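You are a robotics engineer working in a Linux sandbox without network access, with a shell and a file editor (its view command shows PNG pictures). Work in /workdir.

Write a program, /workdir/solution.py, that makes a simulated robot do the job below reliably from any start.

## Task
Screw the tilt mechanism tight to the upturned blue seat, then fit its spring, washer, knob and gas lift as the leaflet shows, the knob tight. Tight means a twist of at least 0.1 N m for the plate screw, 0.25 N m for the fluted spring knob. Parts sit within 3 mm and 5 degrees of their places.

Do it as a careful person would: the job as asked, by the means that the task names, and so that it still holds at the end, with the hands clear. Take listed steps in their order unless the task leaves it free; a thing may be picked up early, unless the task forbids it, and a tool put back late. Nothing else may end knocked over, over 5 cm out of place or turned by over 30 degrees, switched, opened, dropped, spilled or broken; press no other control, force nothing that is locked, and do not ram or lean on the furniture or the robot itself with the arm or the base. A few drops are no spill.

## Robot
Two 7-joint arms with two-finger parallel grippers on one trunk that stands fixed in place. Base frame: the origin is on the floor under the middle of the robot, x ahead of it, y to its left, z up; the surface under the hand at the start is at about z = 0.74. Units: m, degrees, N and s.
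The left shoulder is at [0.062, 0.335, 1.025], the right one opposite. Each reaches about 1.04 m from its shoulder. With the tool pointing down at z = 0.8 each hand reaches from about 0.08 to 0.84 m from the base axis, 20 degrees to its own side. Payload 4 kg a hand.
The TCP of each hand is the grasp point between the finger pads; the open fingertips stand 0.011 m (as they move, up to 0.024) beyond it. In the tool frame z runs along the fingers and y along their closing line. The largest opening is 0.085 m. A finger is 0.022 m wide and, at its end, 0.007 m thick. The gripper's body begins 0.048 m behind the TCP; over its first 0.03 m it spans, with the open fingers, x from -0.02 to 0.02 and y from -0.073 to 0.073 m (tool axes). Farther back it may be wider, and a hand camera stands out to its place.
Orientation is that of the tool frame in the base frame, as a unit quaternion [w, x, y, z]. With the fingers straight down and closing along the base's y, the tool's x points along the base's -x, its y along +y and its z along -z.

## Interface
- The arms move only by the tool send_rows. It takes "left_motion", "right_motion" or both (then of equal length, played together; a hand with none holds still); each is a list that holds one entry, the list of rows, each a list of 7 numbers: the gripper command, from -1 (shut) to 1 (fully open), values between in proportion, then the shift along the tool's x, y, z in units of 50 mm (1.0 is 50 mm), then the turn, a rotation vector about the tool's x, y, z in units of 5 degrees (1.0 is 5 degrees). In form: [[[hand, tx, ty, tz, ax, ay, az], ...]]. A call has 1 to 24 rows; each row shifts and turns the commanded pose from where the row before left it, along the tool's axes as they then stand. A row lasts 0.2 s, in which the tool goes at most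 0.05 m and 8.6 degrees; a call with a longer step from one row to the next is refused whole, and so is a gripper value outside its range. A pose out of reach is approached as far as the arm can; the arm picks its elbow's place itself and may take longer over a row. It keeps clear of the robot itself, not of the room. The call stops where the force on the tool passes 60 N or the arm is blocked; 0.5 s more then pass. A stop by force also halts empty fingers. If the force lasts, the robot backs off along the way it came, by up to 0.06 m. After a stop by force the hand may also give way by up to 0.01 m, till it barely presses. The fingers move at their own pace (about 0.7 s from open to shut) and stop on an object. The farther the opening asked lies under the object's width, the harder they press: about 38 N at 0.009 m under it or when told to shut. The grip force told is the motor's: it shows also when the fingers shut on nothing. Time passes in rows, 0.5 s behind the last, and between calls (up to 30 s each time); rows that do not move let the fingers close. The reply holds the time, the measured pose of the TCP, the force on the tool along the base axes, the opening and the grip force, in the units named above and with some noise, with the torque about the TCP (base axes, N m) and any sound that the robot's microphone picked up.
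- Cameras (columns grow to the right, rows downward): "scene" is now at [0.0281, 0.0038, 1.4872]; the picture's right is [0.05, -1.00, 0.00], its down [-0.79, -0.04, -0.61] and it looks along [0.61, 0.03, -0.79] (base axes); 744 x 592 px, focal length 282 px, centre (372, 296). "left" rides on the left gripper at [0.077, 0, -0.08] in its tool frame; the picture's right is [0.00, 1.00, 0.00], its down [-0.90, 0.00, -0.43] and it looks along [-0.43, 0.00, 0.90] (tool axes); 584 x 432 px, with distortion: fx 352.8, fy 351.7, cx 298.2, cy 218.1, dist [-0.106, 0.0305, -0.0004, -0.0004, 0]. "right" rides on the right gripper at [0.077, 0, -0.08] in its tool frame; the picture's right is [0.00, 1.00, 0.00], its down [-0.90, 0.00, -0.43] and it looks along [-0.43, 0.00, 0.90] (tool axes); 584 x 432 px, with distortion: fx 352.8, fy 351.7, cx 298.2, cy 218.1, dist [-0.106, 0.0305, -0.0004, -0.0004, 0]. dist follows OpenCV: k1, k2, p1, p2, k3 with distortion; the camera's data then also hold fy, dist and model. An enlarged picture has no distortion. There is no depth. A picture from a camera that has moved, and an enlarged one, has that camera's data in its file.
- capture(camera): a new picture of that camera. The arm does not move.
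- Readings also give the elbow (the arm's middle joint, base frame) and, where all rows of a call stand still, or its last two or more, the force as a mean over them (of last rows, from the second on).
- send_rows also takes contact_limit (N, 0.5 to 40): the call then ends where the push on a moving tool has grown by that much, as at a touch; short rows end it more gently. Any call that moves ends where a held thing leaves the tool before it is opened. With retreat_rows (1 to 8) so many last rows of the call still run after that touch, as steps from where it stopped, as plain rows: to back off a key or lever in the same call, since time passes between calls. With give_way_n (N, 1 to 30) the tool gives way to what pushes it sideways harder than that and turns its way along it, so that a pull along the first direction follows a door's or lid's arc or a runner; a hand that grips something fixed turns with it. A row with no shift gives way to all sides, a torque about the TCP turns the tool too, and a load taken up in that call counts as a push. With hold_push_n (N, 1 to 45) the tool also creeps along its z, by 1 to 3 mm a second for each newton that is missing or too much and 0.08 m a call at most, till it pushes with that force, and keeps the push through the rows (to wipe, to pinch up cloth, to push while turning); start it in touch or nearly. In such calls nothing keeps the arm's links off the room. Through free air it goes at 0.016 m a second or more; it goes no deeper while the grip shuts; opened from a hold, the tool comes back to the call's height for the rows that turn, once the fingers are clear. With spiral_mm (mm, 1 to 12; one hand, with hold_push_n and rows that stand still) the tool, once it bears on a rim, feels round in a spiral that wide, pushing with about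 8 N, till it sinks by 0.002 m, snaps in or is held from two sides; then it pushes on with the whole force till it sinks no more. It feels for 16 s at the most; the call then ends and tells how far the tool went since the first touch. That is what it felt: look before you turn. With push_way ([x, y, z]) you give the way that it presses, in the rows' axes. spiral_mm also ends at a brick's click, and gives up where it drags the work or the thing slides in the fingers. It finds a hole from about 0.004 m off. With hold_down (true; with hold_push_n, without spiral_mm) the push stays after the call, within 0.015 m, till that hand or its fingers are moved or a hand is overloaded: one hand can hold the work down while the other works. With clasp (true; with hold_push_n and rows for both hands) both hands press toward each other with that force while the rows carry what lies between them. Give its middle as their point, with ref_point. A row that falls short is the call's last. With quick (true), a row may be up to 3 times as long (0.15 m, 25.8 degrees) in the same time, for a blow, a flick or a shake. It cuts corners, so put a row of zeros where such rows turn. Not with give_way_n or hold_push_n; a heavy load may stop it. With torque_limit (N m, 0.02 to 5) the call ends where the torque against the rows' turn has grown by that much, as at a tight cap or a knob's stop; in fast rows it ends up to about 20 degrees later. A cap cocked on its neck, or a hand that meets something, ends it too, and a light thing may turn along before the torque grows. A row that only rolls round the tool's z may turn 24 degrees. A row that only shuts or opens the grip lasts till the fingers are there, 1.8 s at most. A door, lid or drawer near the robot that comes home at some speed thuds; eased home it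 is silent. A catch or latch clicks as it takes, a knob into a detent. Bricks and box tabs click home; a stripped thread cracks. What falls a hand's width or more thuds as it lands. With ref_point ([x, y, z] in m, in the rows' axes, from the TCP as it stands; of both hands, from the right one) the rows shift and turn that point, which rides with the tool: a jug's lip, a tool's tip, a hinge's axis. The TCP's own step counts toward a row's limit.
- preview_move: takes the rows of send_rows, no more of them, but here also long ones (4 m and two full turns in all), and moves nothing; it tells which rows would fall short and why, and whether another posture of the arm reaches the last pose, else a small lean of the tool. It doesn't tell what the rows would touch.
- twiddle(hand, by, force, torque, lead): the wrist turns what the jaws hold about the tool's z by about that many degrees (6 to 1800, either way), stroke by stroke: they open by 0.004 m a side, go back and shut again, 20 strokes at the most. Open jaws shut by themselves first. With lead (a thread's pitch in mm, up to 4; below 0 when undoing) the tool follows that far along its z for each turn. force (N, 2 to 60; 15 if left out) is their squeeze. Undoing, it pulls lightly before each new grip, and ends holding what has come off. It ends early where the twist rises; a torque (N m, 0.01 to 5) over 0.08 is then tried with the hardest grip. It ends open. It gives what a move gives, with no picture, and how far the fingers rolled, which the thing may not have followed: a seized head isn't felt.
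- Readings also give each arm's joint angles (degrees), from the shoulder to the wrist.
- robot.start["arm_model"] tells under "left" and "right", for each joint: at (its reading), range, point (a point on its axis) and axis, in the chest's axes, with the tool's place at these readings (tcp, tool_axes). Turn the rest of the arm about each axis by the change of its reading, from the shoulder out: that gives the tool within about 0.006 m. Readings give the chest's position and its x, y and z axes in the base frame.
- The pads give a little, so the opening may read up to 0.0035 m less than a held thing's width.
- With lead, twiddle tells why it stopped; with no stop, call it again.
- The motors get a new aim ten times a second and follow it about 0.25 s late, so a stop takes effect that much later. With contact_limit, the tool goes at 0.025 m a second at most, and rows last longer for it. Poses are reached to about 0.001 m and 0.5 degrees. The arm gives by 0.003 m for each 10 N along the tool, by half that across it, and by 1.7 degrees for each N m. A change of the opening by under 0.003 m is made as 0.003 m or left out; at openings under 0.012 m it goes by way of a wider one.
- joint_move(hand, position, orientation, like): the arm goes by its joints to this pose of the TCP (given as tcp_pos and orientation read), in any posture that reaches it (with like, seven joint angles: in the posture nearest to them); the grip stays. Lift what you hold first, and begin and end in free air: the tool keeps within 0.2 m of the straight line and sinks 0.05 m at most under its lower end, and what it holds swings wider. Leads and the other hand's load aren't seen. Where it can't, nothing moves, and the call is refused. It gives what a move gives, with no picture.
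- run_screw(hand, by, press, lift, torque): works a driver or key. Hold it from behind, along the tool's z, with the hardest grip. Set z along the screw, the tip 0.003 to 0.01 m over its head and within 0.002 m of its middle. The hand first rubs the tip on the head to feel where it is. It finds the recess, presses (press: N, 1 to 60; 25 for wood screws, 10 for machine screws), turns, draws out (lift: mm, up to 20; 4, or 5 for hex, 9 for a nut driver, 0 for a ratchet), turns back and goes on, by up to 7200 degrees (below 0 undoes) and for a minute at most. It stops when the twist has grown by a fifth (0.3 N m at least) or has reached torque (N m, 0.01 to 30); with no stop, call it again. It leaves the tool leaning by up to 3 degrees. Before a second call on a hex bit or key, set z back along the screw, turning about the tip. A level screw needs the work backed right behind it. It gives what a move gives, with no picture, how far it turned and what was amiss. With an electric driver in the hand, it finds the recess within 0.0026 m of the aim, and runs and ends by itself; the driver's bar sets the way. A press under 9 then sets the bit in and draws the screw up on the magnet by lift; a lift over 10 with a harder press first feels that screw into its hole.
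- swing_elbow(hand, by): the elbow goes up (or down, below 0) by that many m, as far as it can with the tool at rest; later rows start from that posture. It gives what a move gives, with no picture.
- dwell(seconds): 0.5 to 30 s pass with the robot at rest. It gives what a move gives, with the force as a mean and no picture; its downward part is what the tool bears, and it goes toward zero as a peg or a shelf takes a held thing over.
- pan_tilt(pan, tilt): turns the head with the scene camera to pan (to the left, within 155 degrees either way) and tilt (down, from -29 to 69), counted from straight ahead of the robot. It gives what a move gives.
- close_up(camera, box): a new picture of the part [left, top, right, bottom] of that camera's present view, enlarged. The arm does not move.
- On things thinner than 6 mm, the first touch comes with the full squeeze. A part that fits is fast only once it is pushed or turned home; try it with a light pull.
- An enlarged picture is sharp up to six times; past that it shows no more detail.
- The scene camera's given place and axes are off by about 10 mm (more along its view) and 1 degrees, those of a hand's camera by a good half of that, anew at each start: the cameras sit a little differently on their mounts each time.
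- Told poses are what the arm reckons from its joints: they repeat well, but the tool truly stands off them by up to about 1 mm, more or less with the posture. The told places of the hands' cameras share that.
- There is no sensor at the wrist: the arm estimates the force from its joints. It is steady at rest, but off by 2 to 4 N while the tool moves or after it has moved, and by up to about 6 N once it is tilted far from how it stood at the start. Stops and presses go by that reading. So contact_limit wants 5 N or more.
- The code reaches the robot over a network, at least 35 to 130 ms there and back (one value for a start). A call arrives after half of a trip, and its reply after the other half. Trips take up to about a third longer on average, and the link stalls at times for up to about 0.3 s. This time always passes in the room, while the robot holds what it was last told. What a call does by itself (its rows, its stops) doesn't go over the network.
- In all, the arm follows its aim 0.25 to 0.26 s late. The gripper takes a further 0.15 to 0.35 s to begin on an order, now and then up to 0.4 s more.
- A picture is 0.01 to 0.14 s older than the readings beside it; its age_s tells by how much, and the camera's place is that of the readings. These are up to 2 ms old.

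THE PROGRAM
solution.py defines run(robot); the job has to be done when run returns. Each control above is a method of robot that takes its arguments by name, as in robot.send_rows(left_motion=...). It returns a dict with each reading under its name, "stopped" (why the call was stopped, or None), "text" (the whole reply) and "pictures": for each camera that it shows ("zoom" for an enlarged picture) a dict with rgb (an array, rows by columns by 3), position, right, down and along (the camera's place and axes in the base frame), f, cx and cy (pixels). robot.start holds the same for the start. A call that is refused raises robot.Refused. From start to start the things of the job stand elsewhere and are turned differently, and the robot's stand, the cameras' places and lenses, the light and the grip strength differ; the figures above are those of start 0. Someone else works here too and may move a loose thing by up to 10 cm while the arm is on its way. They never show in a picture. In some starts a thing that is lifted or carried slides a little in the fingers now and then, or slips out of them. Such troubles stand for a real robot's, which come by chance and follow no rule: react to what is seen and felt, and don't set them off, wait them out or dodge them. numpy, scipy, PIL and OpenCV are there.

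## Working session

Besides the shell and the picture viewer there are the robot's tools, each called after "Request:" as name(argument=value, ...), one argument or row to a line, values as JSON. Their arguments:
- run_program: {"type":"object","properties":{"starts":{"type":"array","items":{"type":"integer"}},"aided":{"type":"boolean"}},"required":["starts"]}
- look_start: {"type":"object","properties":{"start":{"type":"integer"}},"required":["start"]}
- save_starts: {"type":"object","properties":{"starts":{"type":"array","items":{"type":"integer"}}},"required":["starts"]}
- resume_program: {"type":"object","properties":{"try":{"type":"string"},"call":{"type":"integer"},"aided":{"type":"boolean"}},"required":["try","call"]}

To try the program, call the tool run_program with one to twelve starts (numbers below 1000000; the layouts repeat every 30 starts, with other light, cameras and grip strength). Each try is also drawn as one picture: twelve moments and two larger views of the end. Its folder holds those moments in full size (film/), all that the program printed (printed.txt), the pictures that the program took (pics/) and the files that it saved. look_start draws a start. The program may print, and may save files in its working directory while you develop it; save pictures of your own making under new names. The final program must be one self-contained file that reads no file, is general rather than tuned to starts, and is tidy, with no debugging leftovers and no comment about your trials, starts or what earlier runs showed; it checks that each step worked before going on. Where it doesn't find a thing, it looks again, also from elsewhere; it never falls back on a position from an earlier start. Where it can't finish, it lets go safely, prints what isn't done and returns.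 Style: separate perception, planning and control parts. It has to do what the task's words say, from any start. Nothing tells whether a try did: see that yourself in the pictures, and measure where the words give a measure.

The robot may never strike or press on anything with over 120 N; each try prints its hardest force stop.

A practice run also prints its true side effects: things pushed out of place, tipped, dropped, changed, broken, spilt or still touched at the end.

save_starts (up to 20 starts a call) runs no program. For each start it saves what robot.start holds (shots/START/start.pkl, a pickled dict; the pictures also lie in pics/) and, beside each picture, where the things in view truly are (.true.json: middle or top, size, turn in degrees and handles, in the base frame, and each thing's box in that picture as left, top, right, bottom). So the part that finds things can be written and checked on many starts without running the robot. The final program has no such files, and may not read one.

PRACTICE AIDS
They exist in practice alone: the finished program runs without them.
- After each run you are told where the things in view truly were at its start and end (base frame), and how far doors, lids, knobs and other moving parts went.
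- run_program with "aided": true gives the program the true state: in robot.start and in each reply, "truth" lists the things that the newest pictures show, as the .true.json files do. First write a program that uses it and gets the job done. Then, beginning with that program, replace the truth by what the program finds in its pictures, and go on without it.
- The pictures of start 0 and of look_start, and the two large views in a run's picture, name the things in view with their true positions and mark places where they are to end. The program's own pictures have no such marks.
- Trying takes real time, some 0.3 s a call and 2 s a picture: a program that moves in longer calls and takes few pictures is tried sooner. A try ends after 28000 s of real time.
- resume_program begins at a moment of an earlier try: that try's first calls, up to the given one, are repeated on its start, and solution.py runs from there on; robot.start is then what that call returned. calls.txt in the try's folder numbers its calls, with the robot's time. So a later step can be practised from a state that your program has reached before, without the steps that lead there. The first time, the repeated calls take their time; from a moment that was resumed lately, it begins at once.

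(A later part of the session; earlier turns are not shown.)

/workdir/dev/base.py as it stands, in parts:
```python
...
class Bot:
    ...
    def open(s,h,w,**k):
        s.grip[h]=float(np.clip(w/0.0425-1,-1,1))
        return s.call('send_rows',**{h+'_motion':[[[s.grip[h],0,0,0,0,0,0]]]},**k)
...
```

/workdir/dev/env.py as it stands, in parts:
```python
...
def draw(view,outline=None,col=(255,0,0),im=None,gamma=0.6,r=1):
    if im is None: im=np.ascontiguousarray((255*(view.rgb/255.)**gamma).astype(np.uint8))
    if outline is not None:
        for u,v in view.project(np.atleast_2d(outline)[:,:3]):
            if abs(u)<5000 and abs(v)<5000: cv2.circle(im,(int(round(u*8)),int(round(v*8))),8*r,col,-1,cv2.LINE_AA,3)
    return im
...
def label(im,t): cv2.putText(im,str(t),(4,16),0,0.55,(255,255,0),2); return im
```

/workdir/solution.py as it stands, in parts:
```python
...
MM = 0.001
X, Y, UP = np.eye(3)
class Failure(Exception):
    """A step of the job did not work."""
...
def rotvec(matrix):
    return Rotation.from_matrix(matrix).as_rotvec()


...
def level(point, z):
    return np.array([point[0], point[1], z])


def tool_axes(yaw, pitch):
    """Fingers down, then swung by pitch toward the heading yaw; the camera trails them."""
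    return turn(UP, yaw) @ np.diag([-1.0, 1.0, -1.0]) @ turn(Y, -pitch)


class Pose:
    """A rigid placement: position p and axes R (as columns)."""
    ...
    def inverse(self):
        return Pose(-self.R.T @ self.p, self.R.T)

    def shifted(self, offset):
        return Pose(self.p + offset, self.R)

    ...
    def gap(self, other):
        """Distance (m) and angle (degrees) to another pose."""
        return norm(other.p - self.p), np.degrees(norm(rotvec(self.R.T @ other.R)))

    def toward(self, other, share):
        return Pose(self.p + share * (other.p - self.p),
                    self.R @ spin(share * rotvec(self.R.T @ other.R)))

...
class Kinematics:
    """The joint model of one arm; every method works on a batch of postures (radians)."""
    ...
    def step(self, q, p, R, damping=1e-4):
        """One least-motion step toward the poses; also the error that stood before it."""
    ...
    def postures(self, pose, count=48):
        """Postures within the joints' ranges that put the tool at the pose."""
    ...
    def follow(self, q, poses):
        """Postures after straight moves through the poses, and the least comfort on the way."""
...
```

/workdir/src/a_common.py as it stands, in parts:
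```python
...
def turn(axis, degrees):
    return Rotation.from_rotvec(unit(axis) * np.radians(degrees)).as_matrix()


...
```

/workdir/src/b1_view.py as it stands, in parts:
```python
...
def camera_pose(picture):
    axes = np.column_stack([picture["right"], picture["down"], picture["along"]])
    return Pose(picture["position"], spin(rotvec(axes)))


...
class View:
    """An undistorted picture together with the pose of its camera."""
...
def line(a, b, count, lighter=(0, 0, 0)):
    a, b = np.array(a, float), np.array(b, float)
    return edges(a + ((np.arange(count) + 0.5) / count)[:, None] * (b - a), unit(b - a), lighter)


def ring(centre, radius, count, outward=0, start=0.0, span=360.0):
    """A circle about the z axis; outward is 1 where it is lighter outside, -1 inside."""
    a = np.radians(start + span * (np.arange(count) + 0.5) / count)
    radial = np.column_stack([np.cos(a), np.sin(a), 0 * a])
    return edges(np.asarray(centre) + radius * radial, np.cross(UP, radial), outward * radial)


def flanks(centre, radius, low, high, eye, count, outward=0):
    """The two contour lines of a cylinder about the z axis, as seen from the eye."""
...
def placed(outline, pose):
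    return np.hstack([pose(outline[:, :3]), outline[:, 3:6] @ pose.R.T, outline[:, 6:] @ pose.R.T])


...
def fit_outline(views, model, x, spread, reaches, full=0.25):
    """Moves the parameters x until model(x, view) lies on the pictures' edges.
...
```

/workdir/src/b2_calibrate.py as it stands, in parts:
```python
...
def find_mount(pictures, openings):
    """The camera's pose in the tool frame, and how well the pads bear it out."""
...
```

View /workdir/pics/s.png

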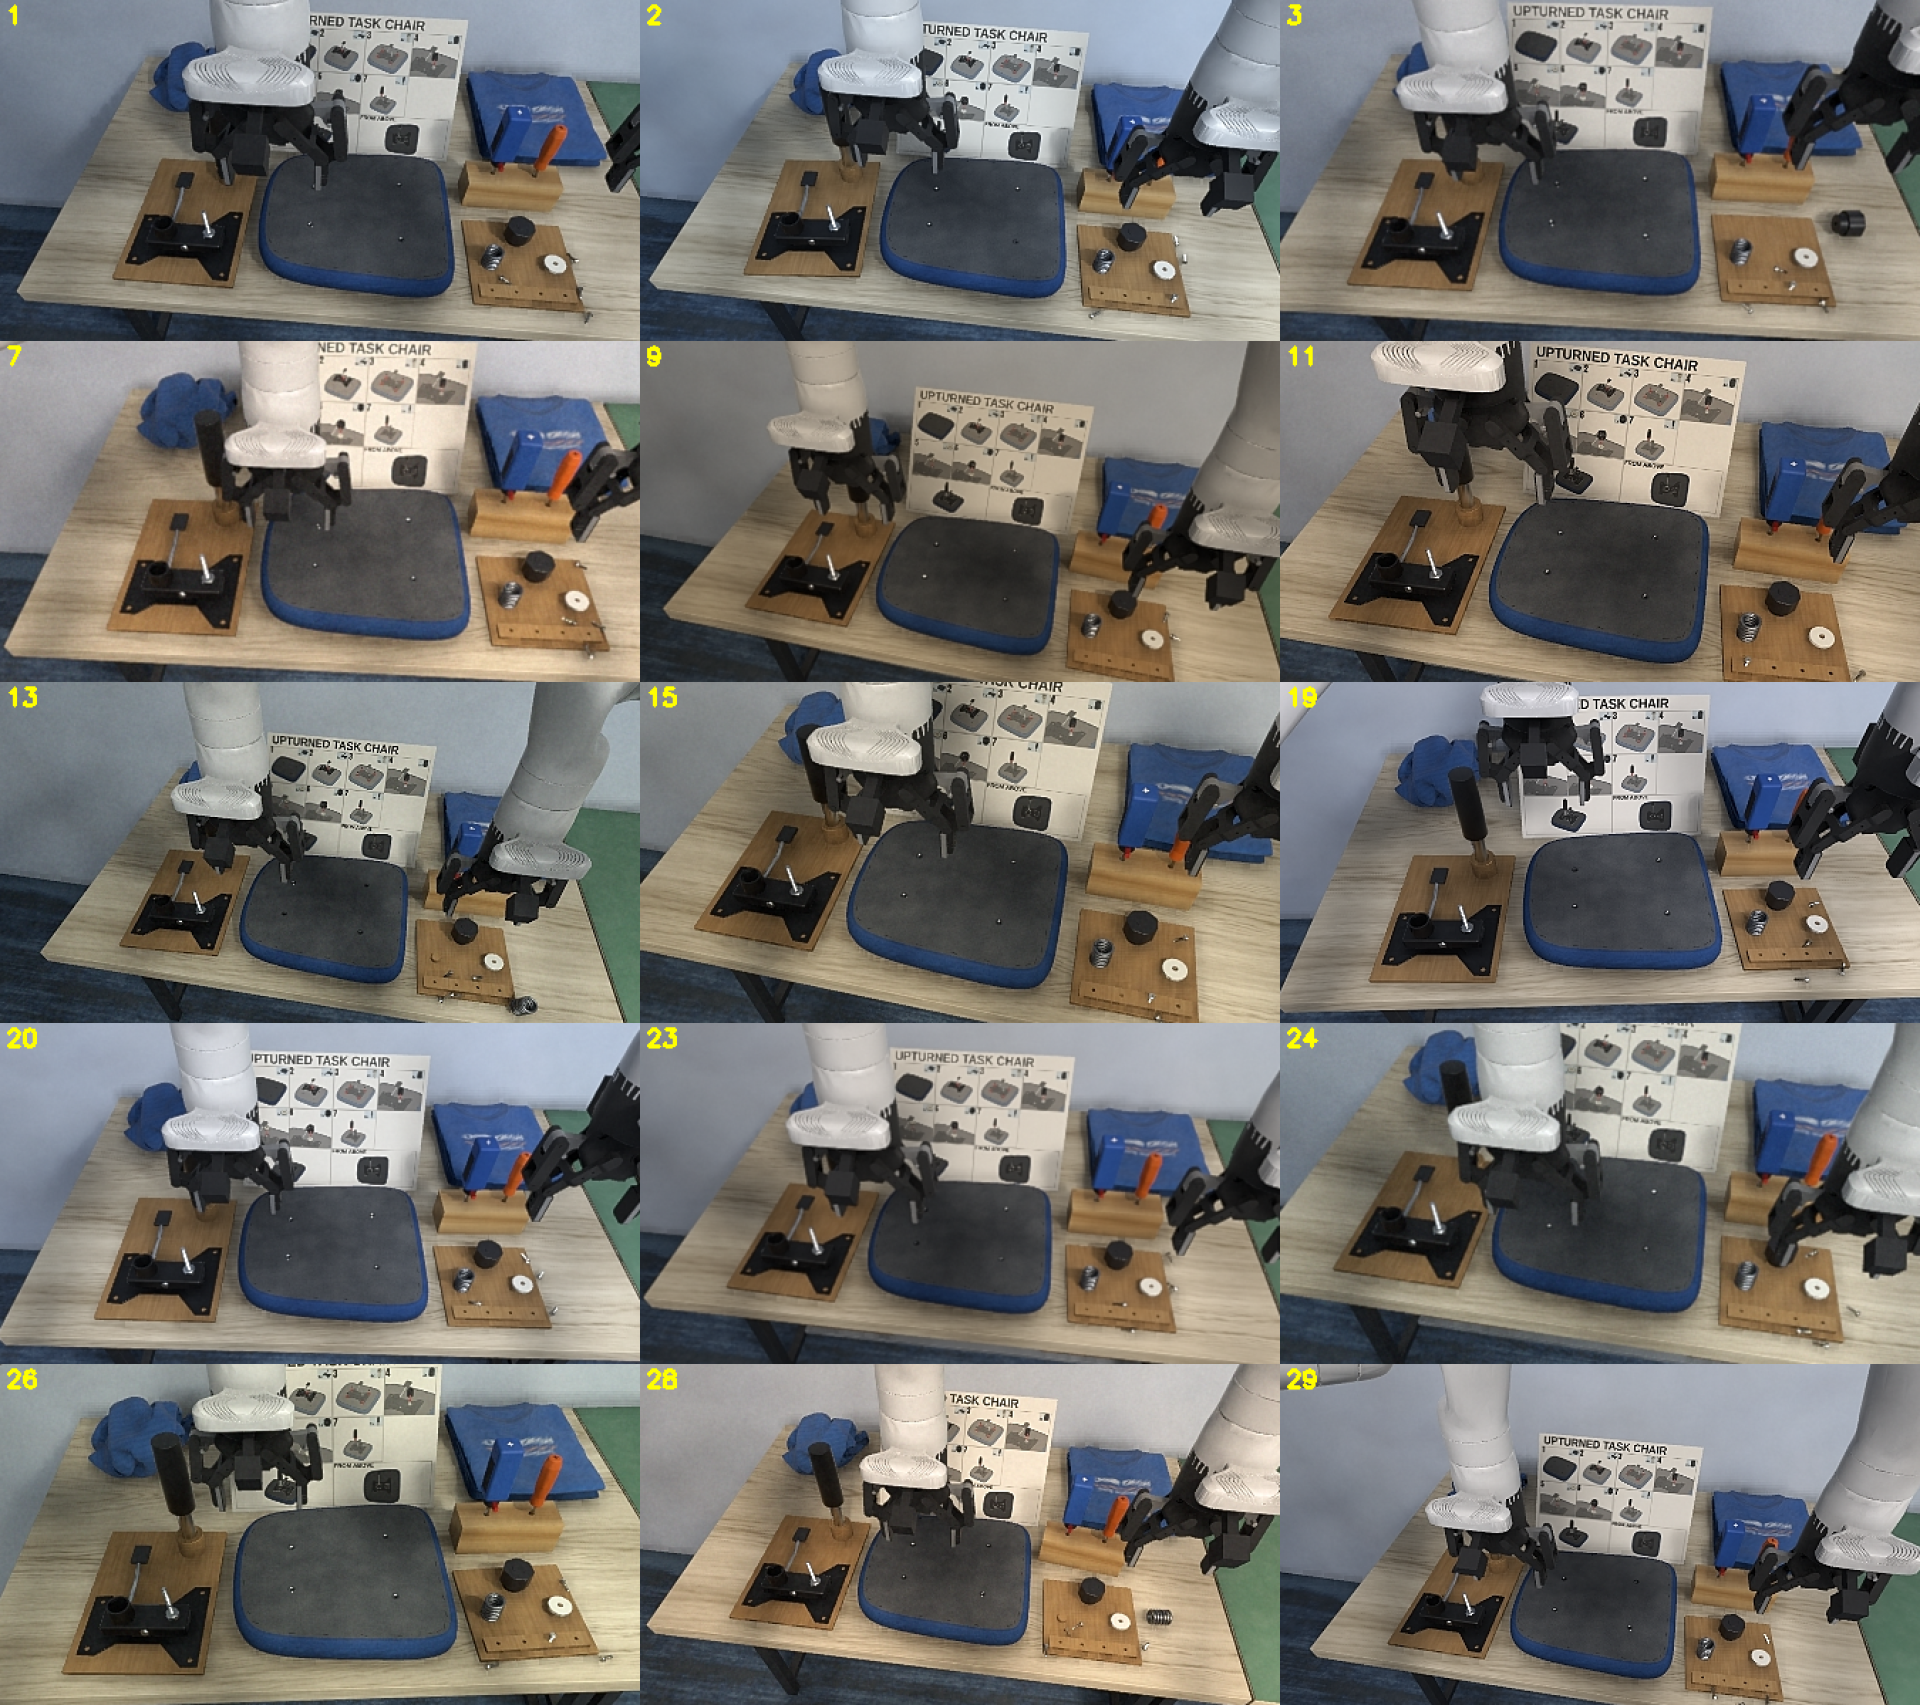

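```bash
cd /workdir; cat > src/d_control.py <<'EOF'


# ======================================================================================
# Control
# ======================================================================================

WIDEST = 0.085
ROW_SHIFT, ROW_TURN, MOST_ROWS = 0.05, 5.0, 24
HAND_PICTURE = dict(f=352.0, centre=np.array([298.0, 218.0]), size=np.array([584, 432]))


class Link:
    """The robot together with its newest readings."""

    def __init__(self, robot):
        self.robot = robot
        self.readings = robot.start

    def call(self, control, **arguments):
        try:
            reply = getattr(self.robot, control)(**arguments)
        except self.robot.Refused as refusal:
            raise Failure(f"{control} was refused: {refusal}") from refusal
        if "left_tcp_pos" in reply:
            self.readings = reply
        return reply

    def close_up(self, camera, box):
        return self.call("close_up", camera=camera, box=[int(v) for v in box])["pictures"]["zoom"]


class Arm:
    """One arm with its jaws and its camera."""

    def __init__(self, link, side, model):
        self.link, self.side = link, side
        chest = Pose(link.readings["chest position"], np.array(link.readings["chest axes"]).T)
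        self.kinematics = Kinematics(model, chest)
        self.asked = self.opening
        self.mount = MOUNT

    def read(self, name):
        return np.array(self.link.readings[f"{self.side}_{name}"], float)

    @property
    def pose(self):
        axes = Rotation.from_quat(np.roll(self.read("orientation"), -1)).as_matrix()
        return Pose(self.read("tcp_pos"), axes)

    @property
    def posture(self):
        return np.radians(self.read("joint angles"))[None]

    @property
    def opening(self):
        return float(self.read("opening"))

    @property
    def force(self):
        return self.read("contact_force")

    # ---- Moving ----

    def row(self, step=Pose()):
        jaws = float(np.clip(2 * self.asked / WIDEST - 1, -1, 1))
        return [jaws, *(step.p / ROW_SHIFT).tolist(),
                *(np.degrees(rotvec(step.R)) / ROW_TURN).tolist()]

    def rows(self, poses, pace):
        """Rows along straight lines through the poses, at a share of the top speed."""
        rows, start = [], self.pose
        for goal in poses:
            distance, degrees = start.gap(goal)
            count = int(max(distance / 0.048, degrees / 8.2) / pace) + 1
            marks = [start.toward(goal, k / count) for k in range(count + 1)]
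            rows += [self.row(a.inverse() @ b) for a, b in zip(marks, marks[1:])]
            start = goal
        return rows

    def send(self, rows, **options):
        for first in range(0, len(rows), MOST_ROWS):
            motion = {f"{self.side}_motion": [rows[first:first + MOST_ROWS]]}
            reply = self.link.call("send_rows", **motion, **options)
            if reply["stopped"]:
                break
        return reply

    def move(self, *poses, pace=0.8, within=2 * MM, **options):
        """Goes through the poses and ends at rest on the last."""
        for _ in range(3):
            stop = self.send(self.rows(poses, pace) + [self.row()], **options)["stopped"]
            if stop:
                raise Failure(f"the {self.side} arm was stopped: {stop}")
            poses = poses[-1:]
            distance, degrees = self.pose.gap(poses[0])
            if distance < within and degrees < max(0.5, within / MM):
                return
            if distance > 0.03 or degrees > 10:
                break
        if distance > max(within, 2 * MM) or degrees > 2:
            raise Failure(f"the {self.side} arm fell short by {distance / MM:.0f} mm")

    def shift(self, offset, **options):
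        self.move(self.pose.shifted(offset), **options)

    def feel(self, offset, limit=6.0, speed=0.01):
        """Creeps by the offset; tells whether a touch ended it."""
        rows = self.rows([self.pose.shifted(offset)], speed * 0.2 / 0.048)
        return bool(self.send(rows, contact_limit=limit)["stopped"])

    def press(self, force, seconds, way=-UP, **options):
        """Pushes with that force along a way given in base axes."""
        return self.send([self.row()] * max(1, round(seconds / 0.2)), hold_push_n=force,
                         push_way=(self.pose.R.T @ way).tolist(), **options)

    def jaws(self, opening):
        self.asked = float(np.clip(opening, 0.0, WIDEST))
        self.send([self.row()])
        return self.opening

    def swing_to(self, pose, posture):
        quaternion = np.roll(Rotation.from_matrix(pose.R).as_quat(), 1)
        reply = self.link.call("joint_move", hand=self.side, position=pose.p.tolist(),
                               orientation=quaternion.tolist(), like=np.degrees(posture).tolist())
        if reply["stopped"]:
            raise Failure(f"the {self.side} arm was stopped: {reply['stopped']}")

    # ---- Looking ----

    def calibrate(self):
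        """Finds where the camera sits from pictures of the pads at known openings."""
        pictures, openings = [], []
        for opening, box in PAD_PICTURES:
            if abs(opening - self.opening) > 2 * MM:
                self.jaws(opening)
            pictures.append(self.link.close_up(self.side, box))
            openings.append(self.opening)
        mount, share = find_mount(pictures, openings)
        if share > 0.7:
            self.mount = mount
        return share > 0.7

    def look(self, point=None, half=0.05):
        """A view of the surroundings of the point, or all that the camera sees."""
        size = HAND_PICTURE["size"]
        middle, reach = size / 2, size / 2
        if point is not None:
            local = (self.pose @ self.mount).inverse()(point)
            scale = HAND_PICTURE["f"] / max(local[2], 0.03)
            reach = size / 2 * np.clip(2 * scale * half / size[1], 1 / 6, 1)
            middle = np.clip(HAND_PICTURE["centre"] + scale * local[:2], reach, size - reach)
        picture = self.link.close_up(self.side, np.r_[middle - reach, middle + reach].round())
        tool = Pose(self.pose.p, camera_pose(picture).R @ MOUNT.R.T)
        return View(picture, tool @ self.mount)

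    def facing(self, point, distance, yaw, pitch=0.0):
        """The tool pose from which the camera has the point in the middle of its picture."""
        axes = tool_axes(yaw, pitch)
        return Pose(point - axes @ self.mount(UP * distance), axes)
EOF
cat > dev/hook.py <<'EOF'

# ---------------- dev hook ----------------
import pickle,time,traceback
np.set_printoptions(precision=4,suppress=True,linewidth=200)
OUT=open('out.txt','w');NV=[0];LINK=[None]
def P(*a): print(*a,file=OUT,flush=True)
def extra(o):
    return [l[:200] for l in o['text'].split('\n') if l.strip() and not l.startswith(('time_s','left_','right_','chest','head pan','left joints','right joints'))]
_call=Link.call
def call(s,control,**k):
    LINK[0]=s;o=_call(s,control,**k);s.n=getattr(s,'n',0)+1
    if o.get('truth'): s.truth=o['truth']
    if control not in('close_up','capture'):
        e=extra(o)
        if e or o['stopped']: P('   call',s.n,control,{a:b for a,b in k.items() if 'motion' not in a and a not in('push_way','like','orientation')},o['stopped'],e)
    return o
Link.call=call
def true(name):
    s=LINK[0];T=getattr(s,'truth',None) or s.robot.start.get('truth') or []
    return [t for t in T if t['name']==name]
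def show(s,tag=''):
    P(tag,s.side,'n',s.link.n,'t',s.link.readings['time_s'],s.pose.p,'F',s.force,'T',s.read('wrist_torque'),'op',s.opening,s.read('gripper_force'),'J',s.read('joint angles').round().astype(int))
Arm.show=show
def keep(view,tag,**k):
    NV[0]+=1;s=LINK[0]
    pickle.dump(dict(rgb=view.rgb.astype(np.uint8),f=view.f,cx=view.centre[0]+.5,cy=view.centre[1]+.5,p=view.pose.p,R=view.pose.R,tag=tag,n=s.n,truth=getattr(s,'truth',None),
      readings={a:b for a,b in s.readings.items() if a not in('pictures','truth','text','arm_model')},**k),open(f'v{NV[0]:03d}.pkl','wb'))
    return view
_look=Arm.look
def look(s,point=None,half=0.05,**k):
    import sys
    return keep(_look(s,point,half,**k),s.side+' '+sys._getframe(1).f_code.co_name,mount=(s.mount.p,s.mount.R),point=point)
Arm.look=look
MODEL=pickle.load(open('/workdir/shots/0/start.pkl','rb'))['arm_model'] if False else None
def begin(s,poses,safe=1.08):
    """exp helper: get to poses[0] over the top, in a posture that can follow all"""
    up=lambda p:Pose(level(p.p,max(p.p[2],safe)),p.R)
    path=[up(s.pose),up(poses[0])]+list(poses)
    q,least=s.kinematics.follow(s.posture,[s.pose]+path)
    if least[0]>8: s.move(path[0]);s.move(path[1]);return s.move(poses[0])
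    Q=s.kinematics.postures(path[1]);_,l=s.kinematics.follow(Q,path[1:])
    sc=np.minimum(l,25)-np.degrees(np.abs(Q-s.posture).max(1))/40;i=np.argmax(sc);P('jm',least,l[i],np.degrees(Q[i]).round())
    s.move(path[0]);s.swing_to(path[1],Q[i]);s.move(poses[0])
Arm.begin=begin
EOF
cat >> dev/env.py <<'EOF'
def load(run,pat='v*.pkl'):
    out=[]
    for f in sorted(glob.glob(glob.glob(f'/workdir/runs/{run}*')[0]+'/'+pat)):
        d=pickle.load(open(f,'rb'));v=View(d,Pose(d['p'],d['R']));v.d=d;v.name=os.path.basename(f)[1:4];out.append(v)
    return out
def sheet(V,cols=4,w=480,gamma=0.7): show([label(draw(v,gamma=gamma),v.name+' '+v.d['tag']) for v in V],cols,w)
EOF
cat > dev/e2.py <<'EOF'
def run(robot):
    link=Link(robot);LINK[0]=link;link.n=0
    L,R=[Arm(link,s,robot.start['arm_model'][s]) for s in('left','right')]
    seat=np.array(true('blue task seat')[0]['centre']);seat[2]=0.795
    mech=np.array(true('small tilt mechanism')[0]['centre'])-[0.04,0,0];mech[2]=0.749
    for A in(L,R): P(A.calibrate(),A.mount.p,A.mount.R.tolist());A.jaws(0.085)
    R.begin([Pose([0.42,-0.42,1.1],tool_axes(0,0))])
    poses=[L.facing(seat,0.3,y,p) for y,p in((0,10),(-45,10),(-90,0))]
    L.begin(poses)
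    for p in poses:
        L.move(p);L.look(seat,0.2)
        for x,y in((50,87.5),(-50,87.5),(72,-87.5),(-72,-87.5)): L.look(seat+[x*MM,y*MM,0],0.025)
    poses=[L.facing(mech+0.04*UP,0.24,y,p) for y,p in((-90,10),(-90,-15),(0,0),(0,25))]
    L.begin(poses)
    for p in poses:
        L.move(p);L.look(mech+0.03*UP,0.1);L.look(mech+[0,0.035,0.05],0.035);L.look(mech+[0,-0.05,0.06],0.045)
EOF
cat > build.sh <<'EOF'
#!/bin/bash
# usage: build.sh [extra files...]
cd /workdir; cat src/[a-z]*.py "$@" > solution.py; python3 -m py_compile solution.py && wc -l solution.py
EOF
chmod +x build.sh; ./build.sh dev/hook.py dev/e2.py
```

```text
650 solution.py
```

Request:
run_program(
  starts=[22,4],
  aided=true,
)

```text
start 22: the program crashed; ended at 43 s after 41 calls; force stops 0; side effects: none; picture: runs/011_start22/film.png
truly, at the start (base frame, m): blue task seat middle [0.648, 0.034, 0.767], turned -90.0 degrees; small tilt mechanism middle [0.608, 0.367, 0.798], turned -90.0 degrees; tilt spring middle [0.568, -0.231, 0.77], turned -90.0 degrees; spring washer middle [0.568, -0.351, 0.762], turned -90.0 degrees; short gas lift middle [0.753, 0.314, 0.871], turned -90.0 degrees; plate screw middle [0.503, -0.225, 0.761], turned -90.0 degrees; plate screw middle [0.542, -0.3, 0.753], turned 132.0 degrees; plate screw middle [0.647, -0.405, 0.744], turned 25.0 degrees; plate screw middle [0.503, -0.357, 0.761], turned -90.0 degrees; fluted spring knob middle [0.633, -0.291, 0.771], turned -90.0 degrees; electric cross screwdriver middle [0.756, -0.248, 0.899], turned -90.0 degrees; knob board middle [0.578, -0.291, 0.753], turned -90.0 degrees; cross screwdriver middle [0.757, -0.334, 0.841], turned -90.0 degrees; way bar (green end pushed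 in: it drives in; red: o middle [0.752, -0.248, 0.848], slid to 0.005 (shut -0.005, open 0.005); electric cross screwdriver shaft middle [0.757, -0.248, 0.795], turned to -0.1 degrees (shut 0.0, open 360.0); tool block middle [0.757, -0.291, 0.775], turned -90.0 degrees
truly, at the end (base frame, m): blue task seat middle [0.648, 0.034, 0.767], turned -90.0 degrees; small tilt mechanism middle [0.608, 0.367, 0.798], turned -90.0 degrees; tilt spring middle [0.568, -0.231, 0.77], turned -90.0 degrees; spring washer middle [0.568, -0.351, 0.762], turned -90.0 degrees; short gas lift middle [0.753, 0.314, 0.871], turned -90.0 degrees; plate screw middle [0.503, -0.225, 0.761], turned -90.0 degrees; plate screw middle [0.542, -0.3, 0.753], turned 132.0 degrees; plate screw middle [0.647, -0.405, 0.744], turned 25.0 degrees; plate screw middle [0.503, -0.357, 0.761], turned -90.0 degrees; fluted spring knob middle [0.633, -0.291, 0.771], turned -90.0 degrees; electric cross screwdriver middle [0.756, -0.248, 0.899], turned -90.0 degrees; seat leaflet middle [0.953, 0.035, 0.873], turned -90.0 degrees; knob board middle [0.578, -0.291, 0.753], turned -90.0 degrees; way bar (green end pushed in: it drives in; red: o middle [0.752, -0.248, 0.848], slid to 0.005 (shut -0.005, open 0.005); cross screwdriver middle [0.757, -0.334, 0.841], turned -90.0 degrees; mechanism board middle [0.638, 0.369, 0.764], turned -90.0 degrees
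truly, parts that move: way bar (green end pushed in: it drives in; red: o slides from -5 (shut) to 5 (open) mm: 5 at the start, 5 to 5 on the way, 5 at the end; electric cross screwdriver shaft turns from 0 (shut) to 360 (open) degrees: -0.1 at the start, -0.1 to -0.1 on the way, -0.1 at the end
Traceback (most recent call last):
  File "solution.py", line 648, in run
    L.begin(poses)
    ~~~~~~~^^^^^^^
  File "solution.py", line 633, in begin
    s.move(path[0]);s.swing_to(path[1],Q[i]);s.move(poses[0])
    ~~~~~~^^^^^^^^^
  File "solution.py", line 532, in move
    raise Failure(f"the {self.side} arm fell short by {distance / MM:.0f} mm")
<run_path>.Failure: the left arm fell short by 4 mm

start 4: the program ran to its end; ended at 74 s after 57 calls; force stops 0; side effects: none; picture: runs/011_start4/film.png
truly, at the start (base frame, m): blue task seat middle [0.648, 0.105, 0.767], turned -90.0 degrees; small tilt mechanism middle [0.608, 0.438, 0.798], turned -90.0 degrees; tilt spring middle [0.568, -0.16, 0.77], turned -90.0 degrees; spring washer middle [0.568, -0.28, 0.762], turned -90.0 degrees; short gas lift middle [0.753, 0.385, 0.871], turned -90.0 degrees; plate screw middle [0.471, -0.227, 0.748], turned 130.0 degrees; plate screw middle [0.503, -0.241, 0.761], turned -177.0 degrees; plate screw middle [0.636, -0.307, 0.753], turned -144.0 degrees; plate screw middle [0.503, -0.286, 0.761], turned -90.0 degrees; fluted spring knob middle [0.633, -0.22, 0.771], turned -90.0 degrees; knob board middle [0.578, -0.22, 0.753], turned -90.0 degrees; electric cross screwdriver middle [0.756, -0.178, 0.899], turned -90.0 degrees; cross screwdriver middle [0.757, -0.264, 0.841], turned -90.0 degrees; way bar (green end pushed in: it drives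 in; red: o middle [0.752, -0.178, 0.848], slid to 0.005 (shut -0.005, open 0.005)
truly, at the end (base frame, m): blue task seat middle [0.648, 0.105, 0.767], turned -90.0 degrees; small tilt mechanism middle [0.608, 0.438, 0.798], turned -90.0 degrees; tilt spring middle [0.568, -0.16, 0.77], turned -90.0 degrees; spring washer middle [0.568, -0.28, 0.762], turned -90.0 degrees; short gas lift middle [0.753, 0.385, 0.871], turned -90.0 degrees; plate screw middle [0.471, -0.227, 0.748], turned 130.0 degrees; plate screw middle [0.503, -0.241, 0.761], turned -177.0 degrees; plate screw middle [0.636, -0.307, 0.753], turned -144.0 degrees; plate screw middle [0.503, -0.286, 0.761], turned -90.0 degrees; fluted spring knob middle [0.633, -0.22, 0.771], turned -90.0 degrees; mechanism board middle [0.638, 0.44, 0.764], turned -90.0 degrees; knob board middle [0.578, -0.22, 0.753], turned -90.0 degrees; cross screwdriver middle [0.757, -0.264, 0.841], turned -90.0 degrees
truly, parts that move: way bar (green end pushed in: it drives in; red: o slides from -5 (shut) to 5 (open) mm: 5 at the start, 5 to 5 on the way, 5 at the end; electric cross screwdriver shaft turns from 0 (shut) to 360 (open) degrees: -0.1 at the start, -0.1 to -0.1 on the way, -0.1 at the end
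```

```bash
cd /workdir; cat runs/011_start4/out.txt; cat runs/011_start22/out.txt;  python3 - <<'EOF'
exec(open('/workdir/dev/env.py').read())
V=load('011_start4');sheet([V[i] for i in (0,1,2,3,4,5,6,8,15,16,17,19,21,22,23,25)],4,480)
EOF
```

```text
True [ 0.075  -0.0027 -0.0739] [[0.0011394031516546819, -0.8999994985791964, -0.43588944047505096], [0.9999849052289198, 0.003368375138543758, -0.004340894289682556], [0.005375041838549509, -0.4358779147950961, 0.899989751230042]]
True [ 0.0798  0.0012 -0.0698] [[0.0013656678974711257, -0.9019315341701657, -0.43187688363773935], [0.9999881576564024, -0.0007856321500690478, 0.004802845935388632], [-0.00467113456754545, -0.43187832829580186, 0.9019197802744299]]
jm [4.4362] 23.269590551397915 [  38.   12.   66.   89.  -11.   86. -152.]
jm [-64.0242] 20.729426604678473 [   1.   33.  -48.   66. -149.  -83.  -45.]
jm [6.3229] 19.245113739100873 [-23.  35.   0.  52.  -9.  97. -68.]
True [ 0.0802 -0.0006 -0.0731] [[-0.002412185648350174, -0.9036257190593874, -0.42831616968637], [0.999995630141101, -0.00144767217650426, -0.002577584910678788], [0.0017091106167469112, -0.42832051561847323, 0.9036252623965453]]
True [ 0.0769 -0.0021 -0.0799] [[0.002155254392821525, -0.9021761679036271, -0.4313623963041156], [0.9999935629427733, 0.0031818340156480594, -0.001658313997571536], [0.002868614913141927, -0.43135604551115725, 0.9021772182057453]]
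jm [-60.1805] 19.917914730871647 [  18.   36.  -33.   56. -154.  -86.  -45.]
jm [-129.7637] 17.089922861360748 [ -42.   43.  -65.   59. -151.  -96.   79.]
   call 39 send_rows {} None ['left hand out of reach, approached as far as the arm can: row 3 (row 3: joint 6 at its end (1 is at the shoulder); short by 0.006 m and 0.0 degrees)']
   call 40 send_rows {} None ['left hand out of reach, approached as far as the arm can: row 1 (row 1: joint 4, 6 at its end (1 is at the shoulder); short by 0.003 m and 0.0 degrees)']
   call 41 send_rows {} None ['left hand out of reach, approached as far as the arm can: row 1 (row 1: joint 4, 6 at its end (1 is at the shoulder); short by 0.004 m and 0.0 degrees)']
```

View /workdir/pics/s.png

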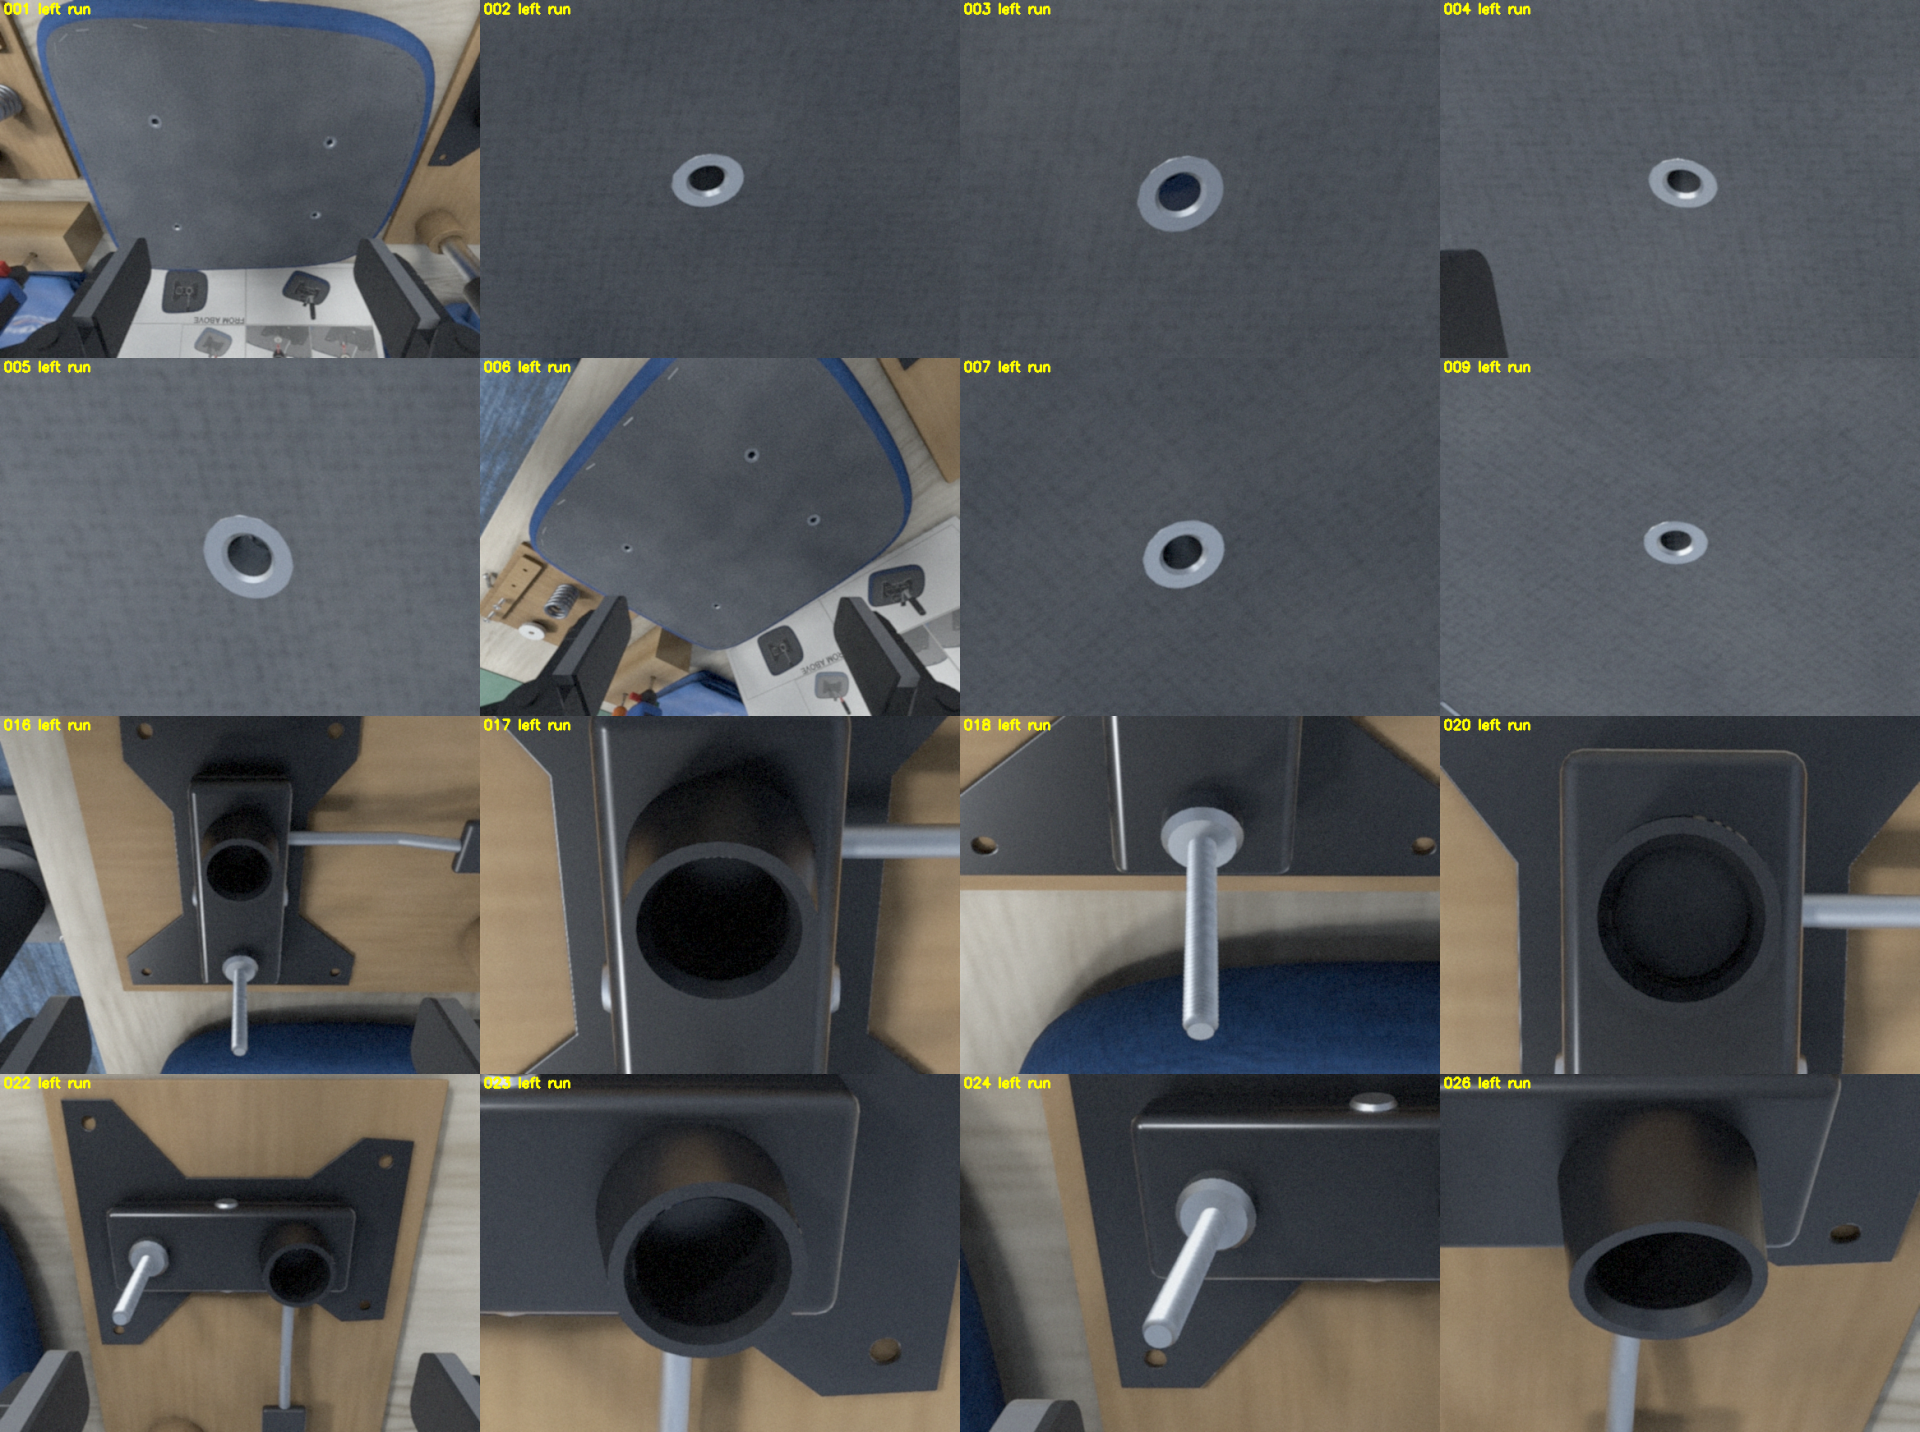

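```bash
cd /workdir; cat > dev/g3.py <<'EOF'
exec(open('/workdir/dev/env.py').read())
H=np.array([(50,87.5,0),(-50,87.5,0),(72,-87.5,0),(-72,-87.5,0)])*MM
for run,c in(('011_start4',(0.648,0.105)),('011_start22',(0.648,0.034))):
    V=load(run)
    for k in range(4):
        W=[V[1+k],V[6+k],V[11+k]]
        m=lambda x,v:np.vstack([ring(x[:3],x[3],32,-1),ring(x[:3]-x[5]*UP,x[4],24,1)])
        x,q=fit_outline(W,m,np.r_[np.r_[c,0.795]+H[k],.006,.0027,.001],[.002]*3+[.001]*3,np.array([2,1,.6,.4])*MM)
        print((x-np.r_[np.r_[c,0.795]+H[k],0,0,0])*1e3,q)
V=load('011_start4');c=np.array([.568,.438,.749])
W=[V[i] for i in(16,19,22,25)]
m=lambda x,v:np.vstack([ring(x[:3],x[3],48),flanks(x[:3],x[3],.749+.035,x[2],v.eye,10),ring(x[:3]-x[5]*UP,x[4],48,1)])
x,q=fit_outline(W,m,np.r_[c+[0,.035,.061],.019,.0145,.003],[.002]*3+[.002]*3,np.array([3,2,1,.6,.4])*MM,0.15);print((x-np.r_[c,0,0,0])*1e3,q)
ims=[draw(v,m(x,v)) for v in W]
W=[V[i] for i in(17,20,23,26)]
m=lambda x,v:np.vstack([flanks(x[:3],x[3],.749+.04,x[2]-.003,v.eye,16,-1),ring(x[:3],x[3]-.001,16),ring(level(x[:3],x[4]),x[5],32)])
x,q=fit_outline(W,m,np.r_[c+[0,-.0525,.098],.004,.749+.035,.011],[.002]*3+[.001]*3,np.array([2,1,.6,.4])*MM,0.15);print((x-np.r_[c,0,.749,0])*1e3,q)
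ims+=[draw(v,m(x,v)) for v in W]
W=[V[i] for i in(15,18,21,24)]
def m(x,v):
    p=[c+[a,b,x[3]] for a,b in((x[0],x[1]),(x[0],x[2]),(-x[0],x[2]),(-x[0],x[1]))]
    return np.vstack([line(p[i],p[(i+1)%4],20) for i in range(4)]+[placed(ring([0,0,0],x[6],12),Pose(c+[-x[7],x[4],x[5]],turn(Y,90)))])
x,q=fit_outline(W,m,[.024,.065,-.07,.029,-.005,.018,.006,.027],[.003]*8,np.array([4,3,2,1])*MM,0.15);print(x*1e3,q)
ims+=[draw(v,m(x,v)) for v in W]
show(ims,4,480)
EOF
python3 dev/g3.py
```

```text
[-1.131 -1.664  3.349  6.842  3.217  0.588] 0.5833333333333334
[-0.006 -1.715  2.204  6.622  2.576  2.08 ] 0.34523809523809523
[-0.475 -0.834  1.731  5.769  2.303  0.211] 0.27976190476190477
[0.33  0.097 2.805 6.633 3.236 0.697] 0.26785714285714285
[-0.392 -1.785  1.373  6.816  3.475  0.732] 0.6785714285714286
[ 0.095 -1.938  0.899  6.834  3.42   0.577] 0.5714285714285714
[-0.09  -1.275  1.62   6.837  3.402  0.647] 0.7083333333333334
[ 0.595 -1.766  0.887  6.825  3.42   0.725] 0.6964285714285714
[-0.364 33.906 58.965 18.085 14.271  1.836] 0.34051724137931033
[  0.081 -52.141  99.797   4.067  37.745  11.372] 0.46875
[ 24.572  66.181 -70.407  29.268  -7.728  17.162   7.03   26.047] 0.41032608695652173
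```

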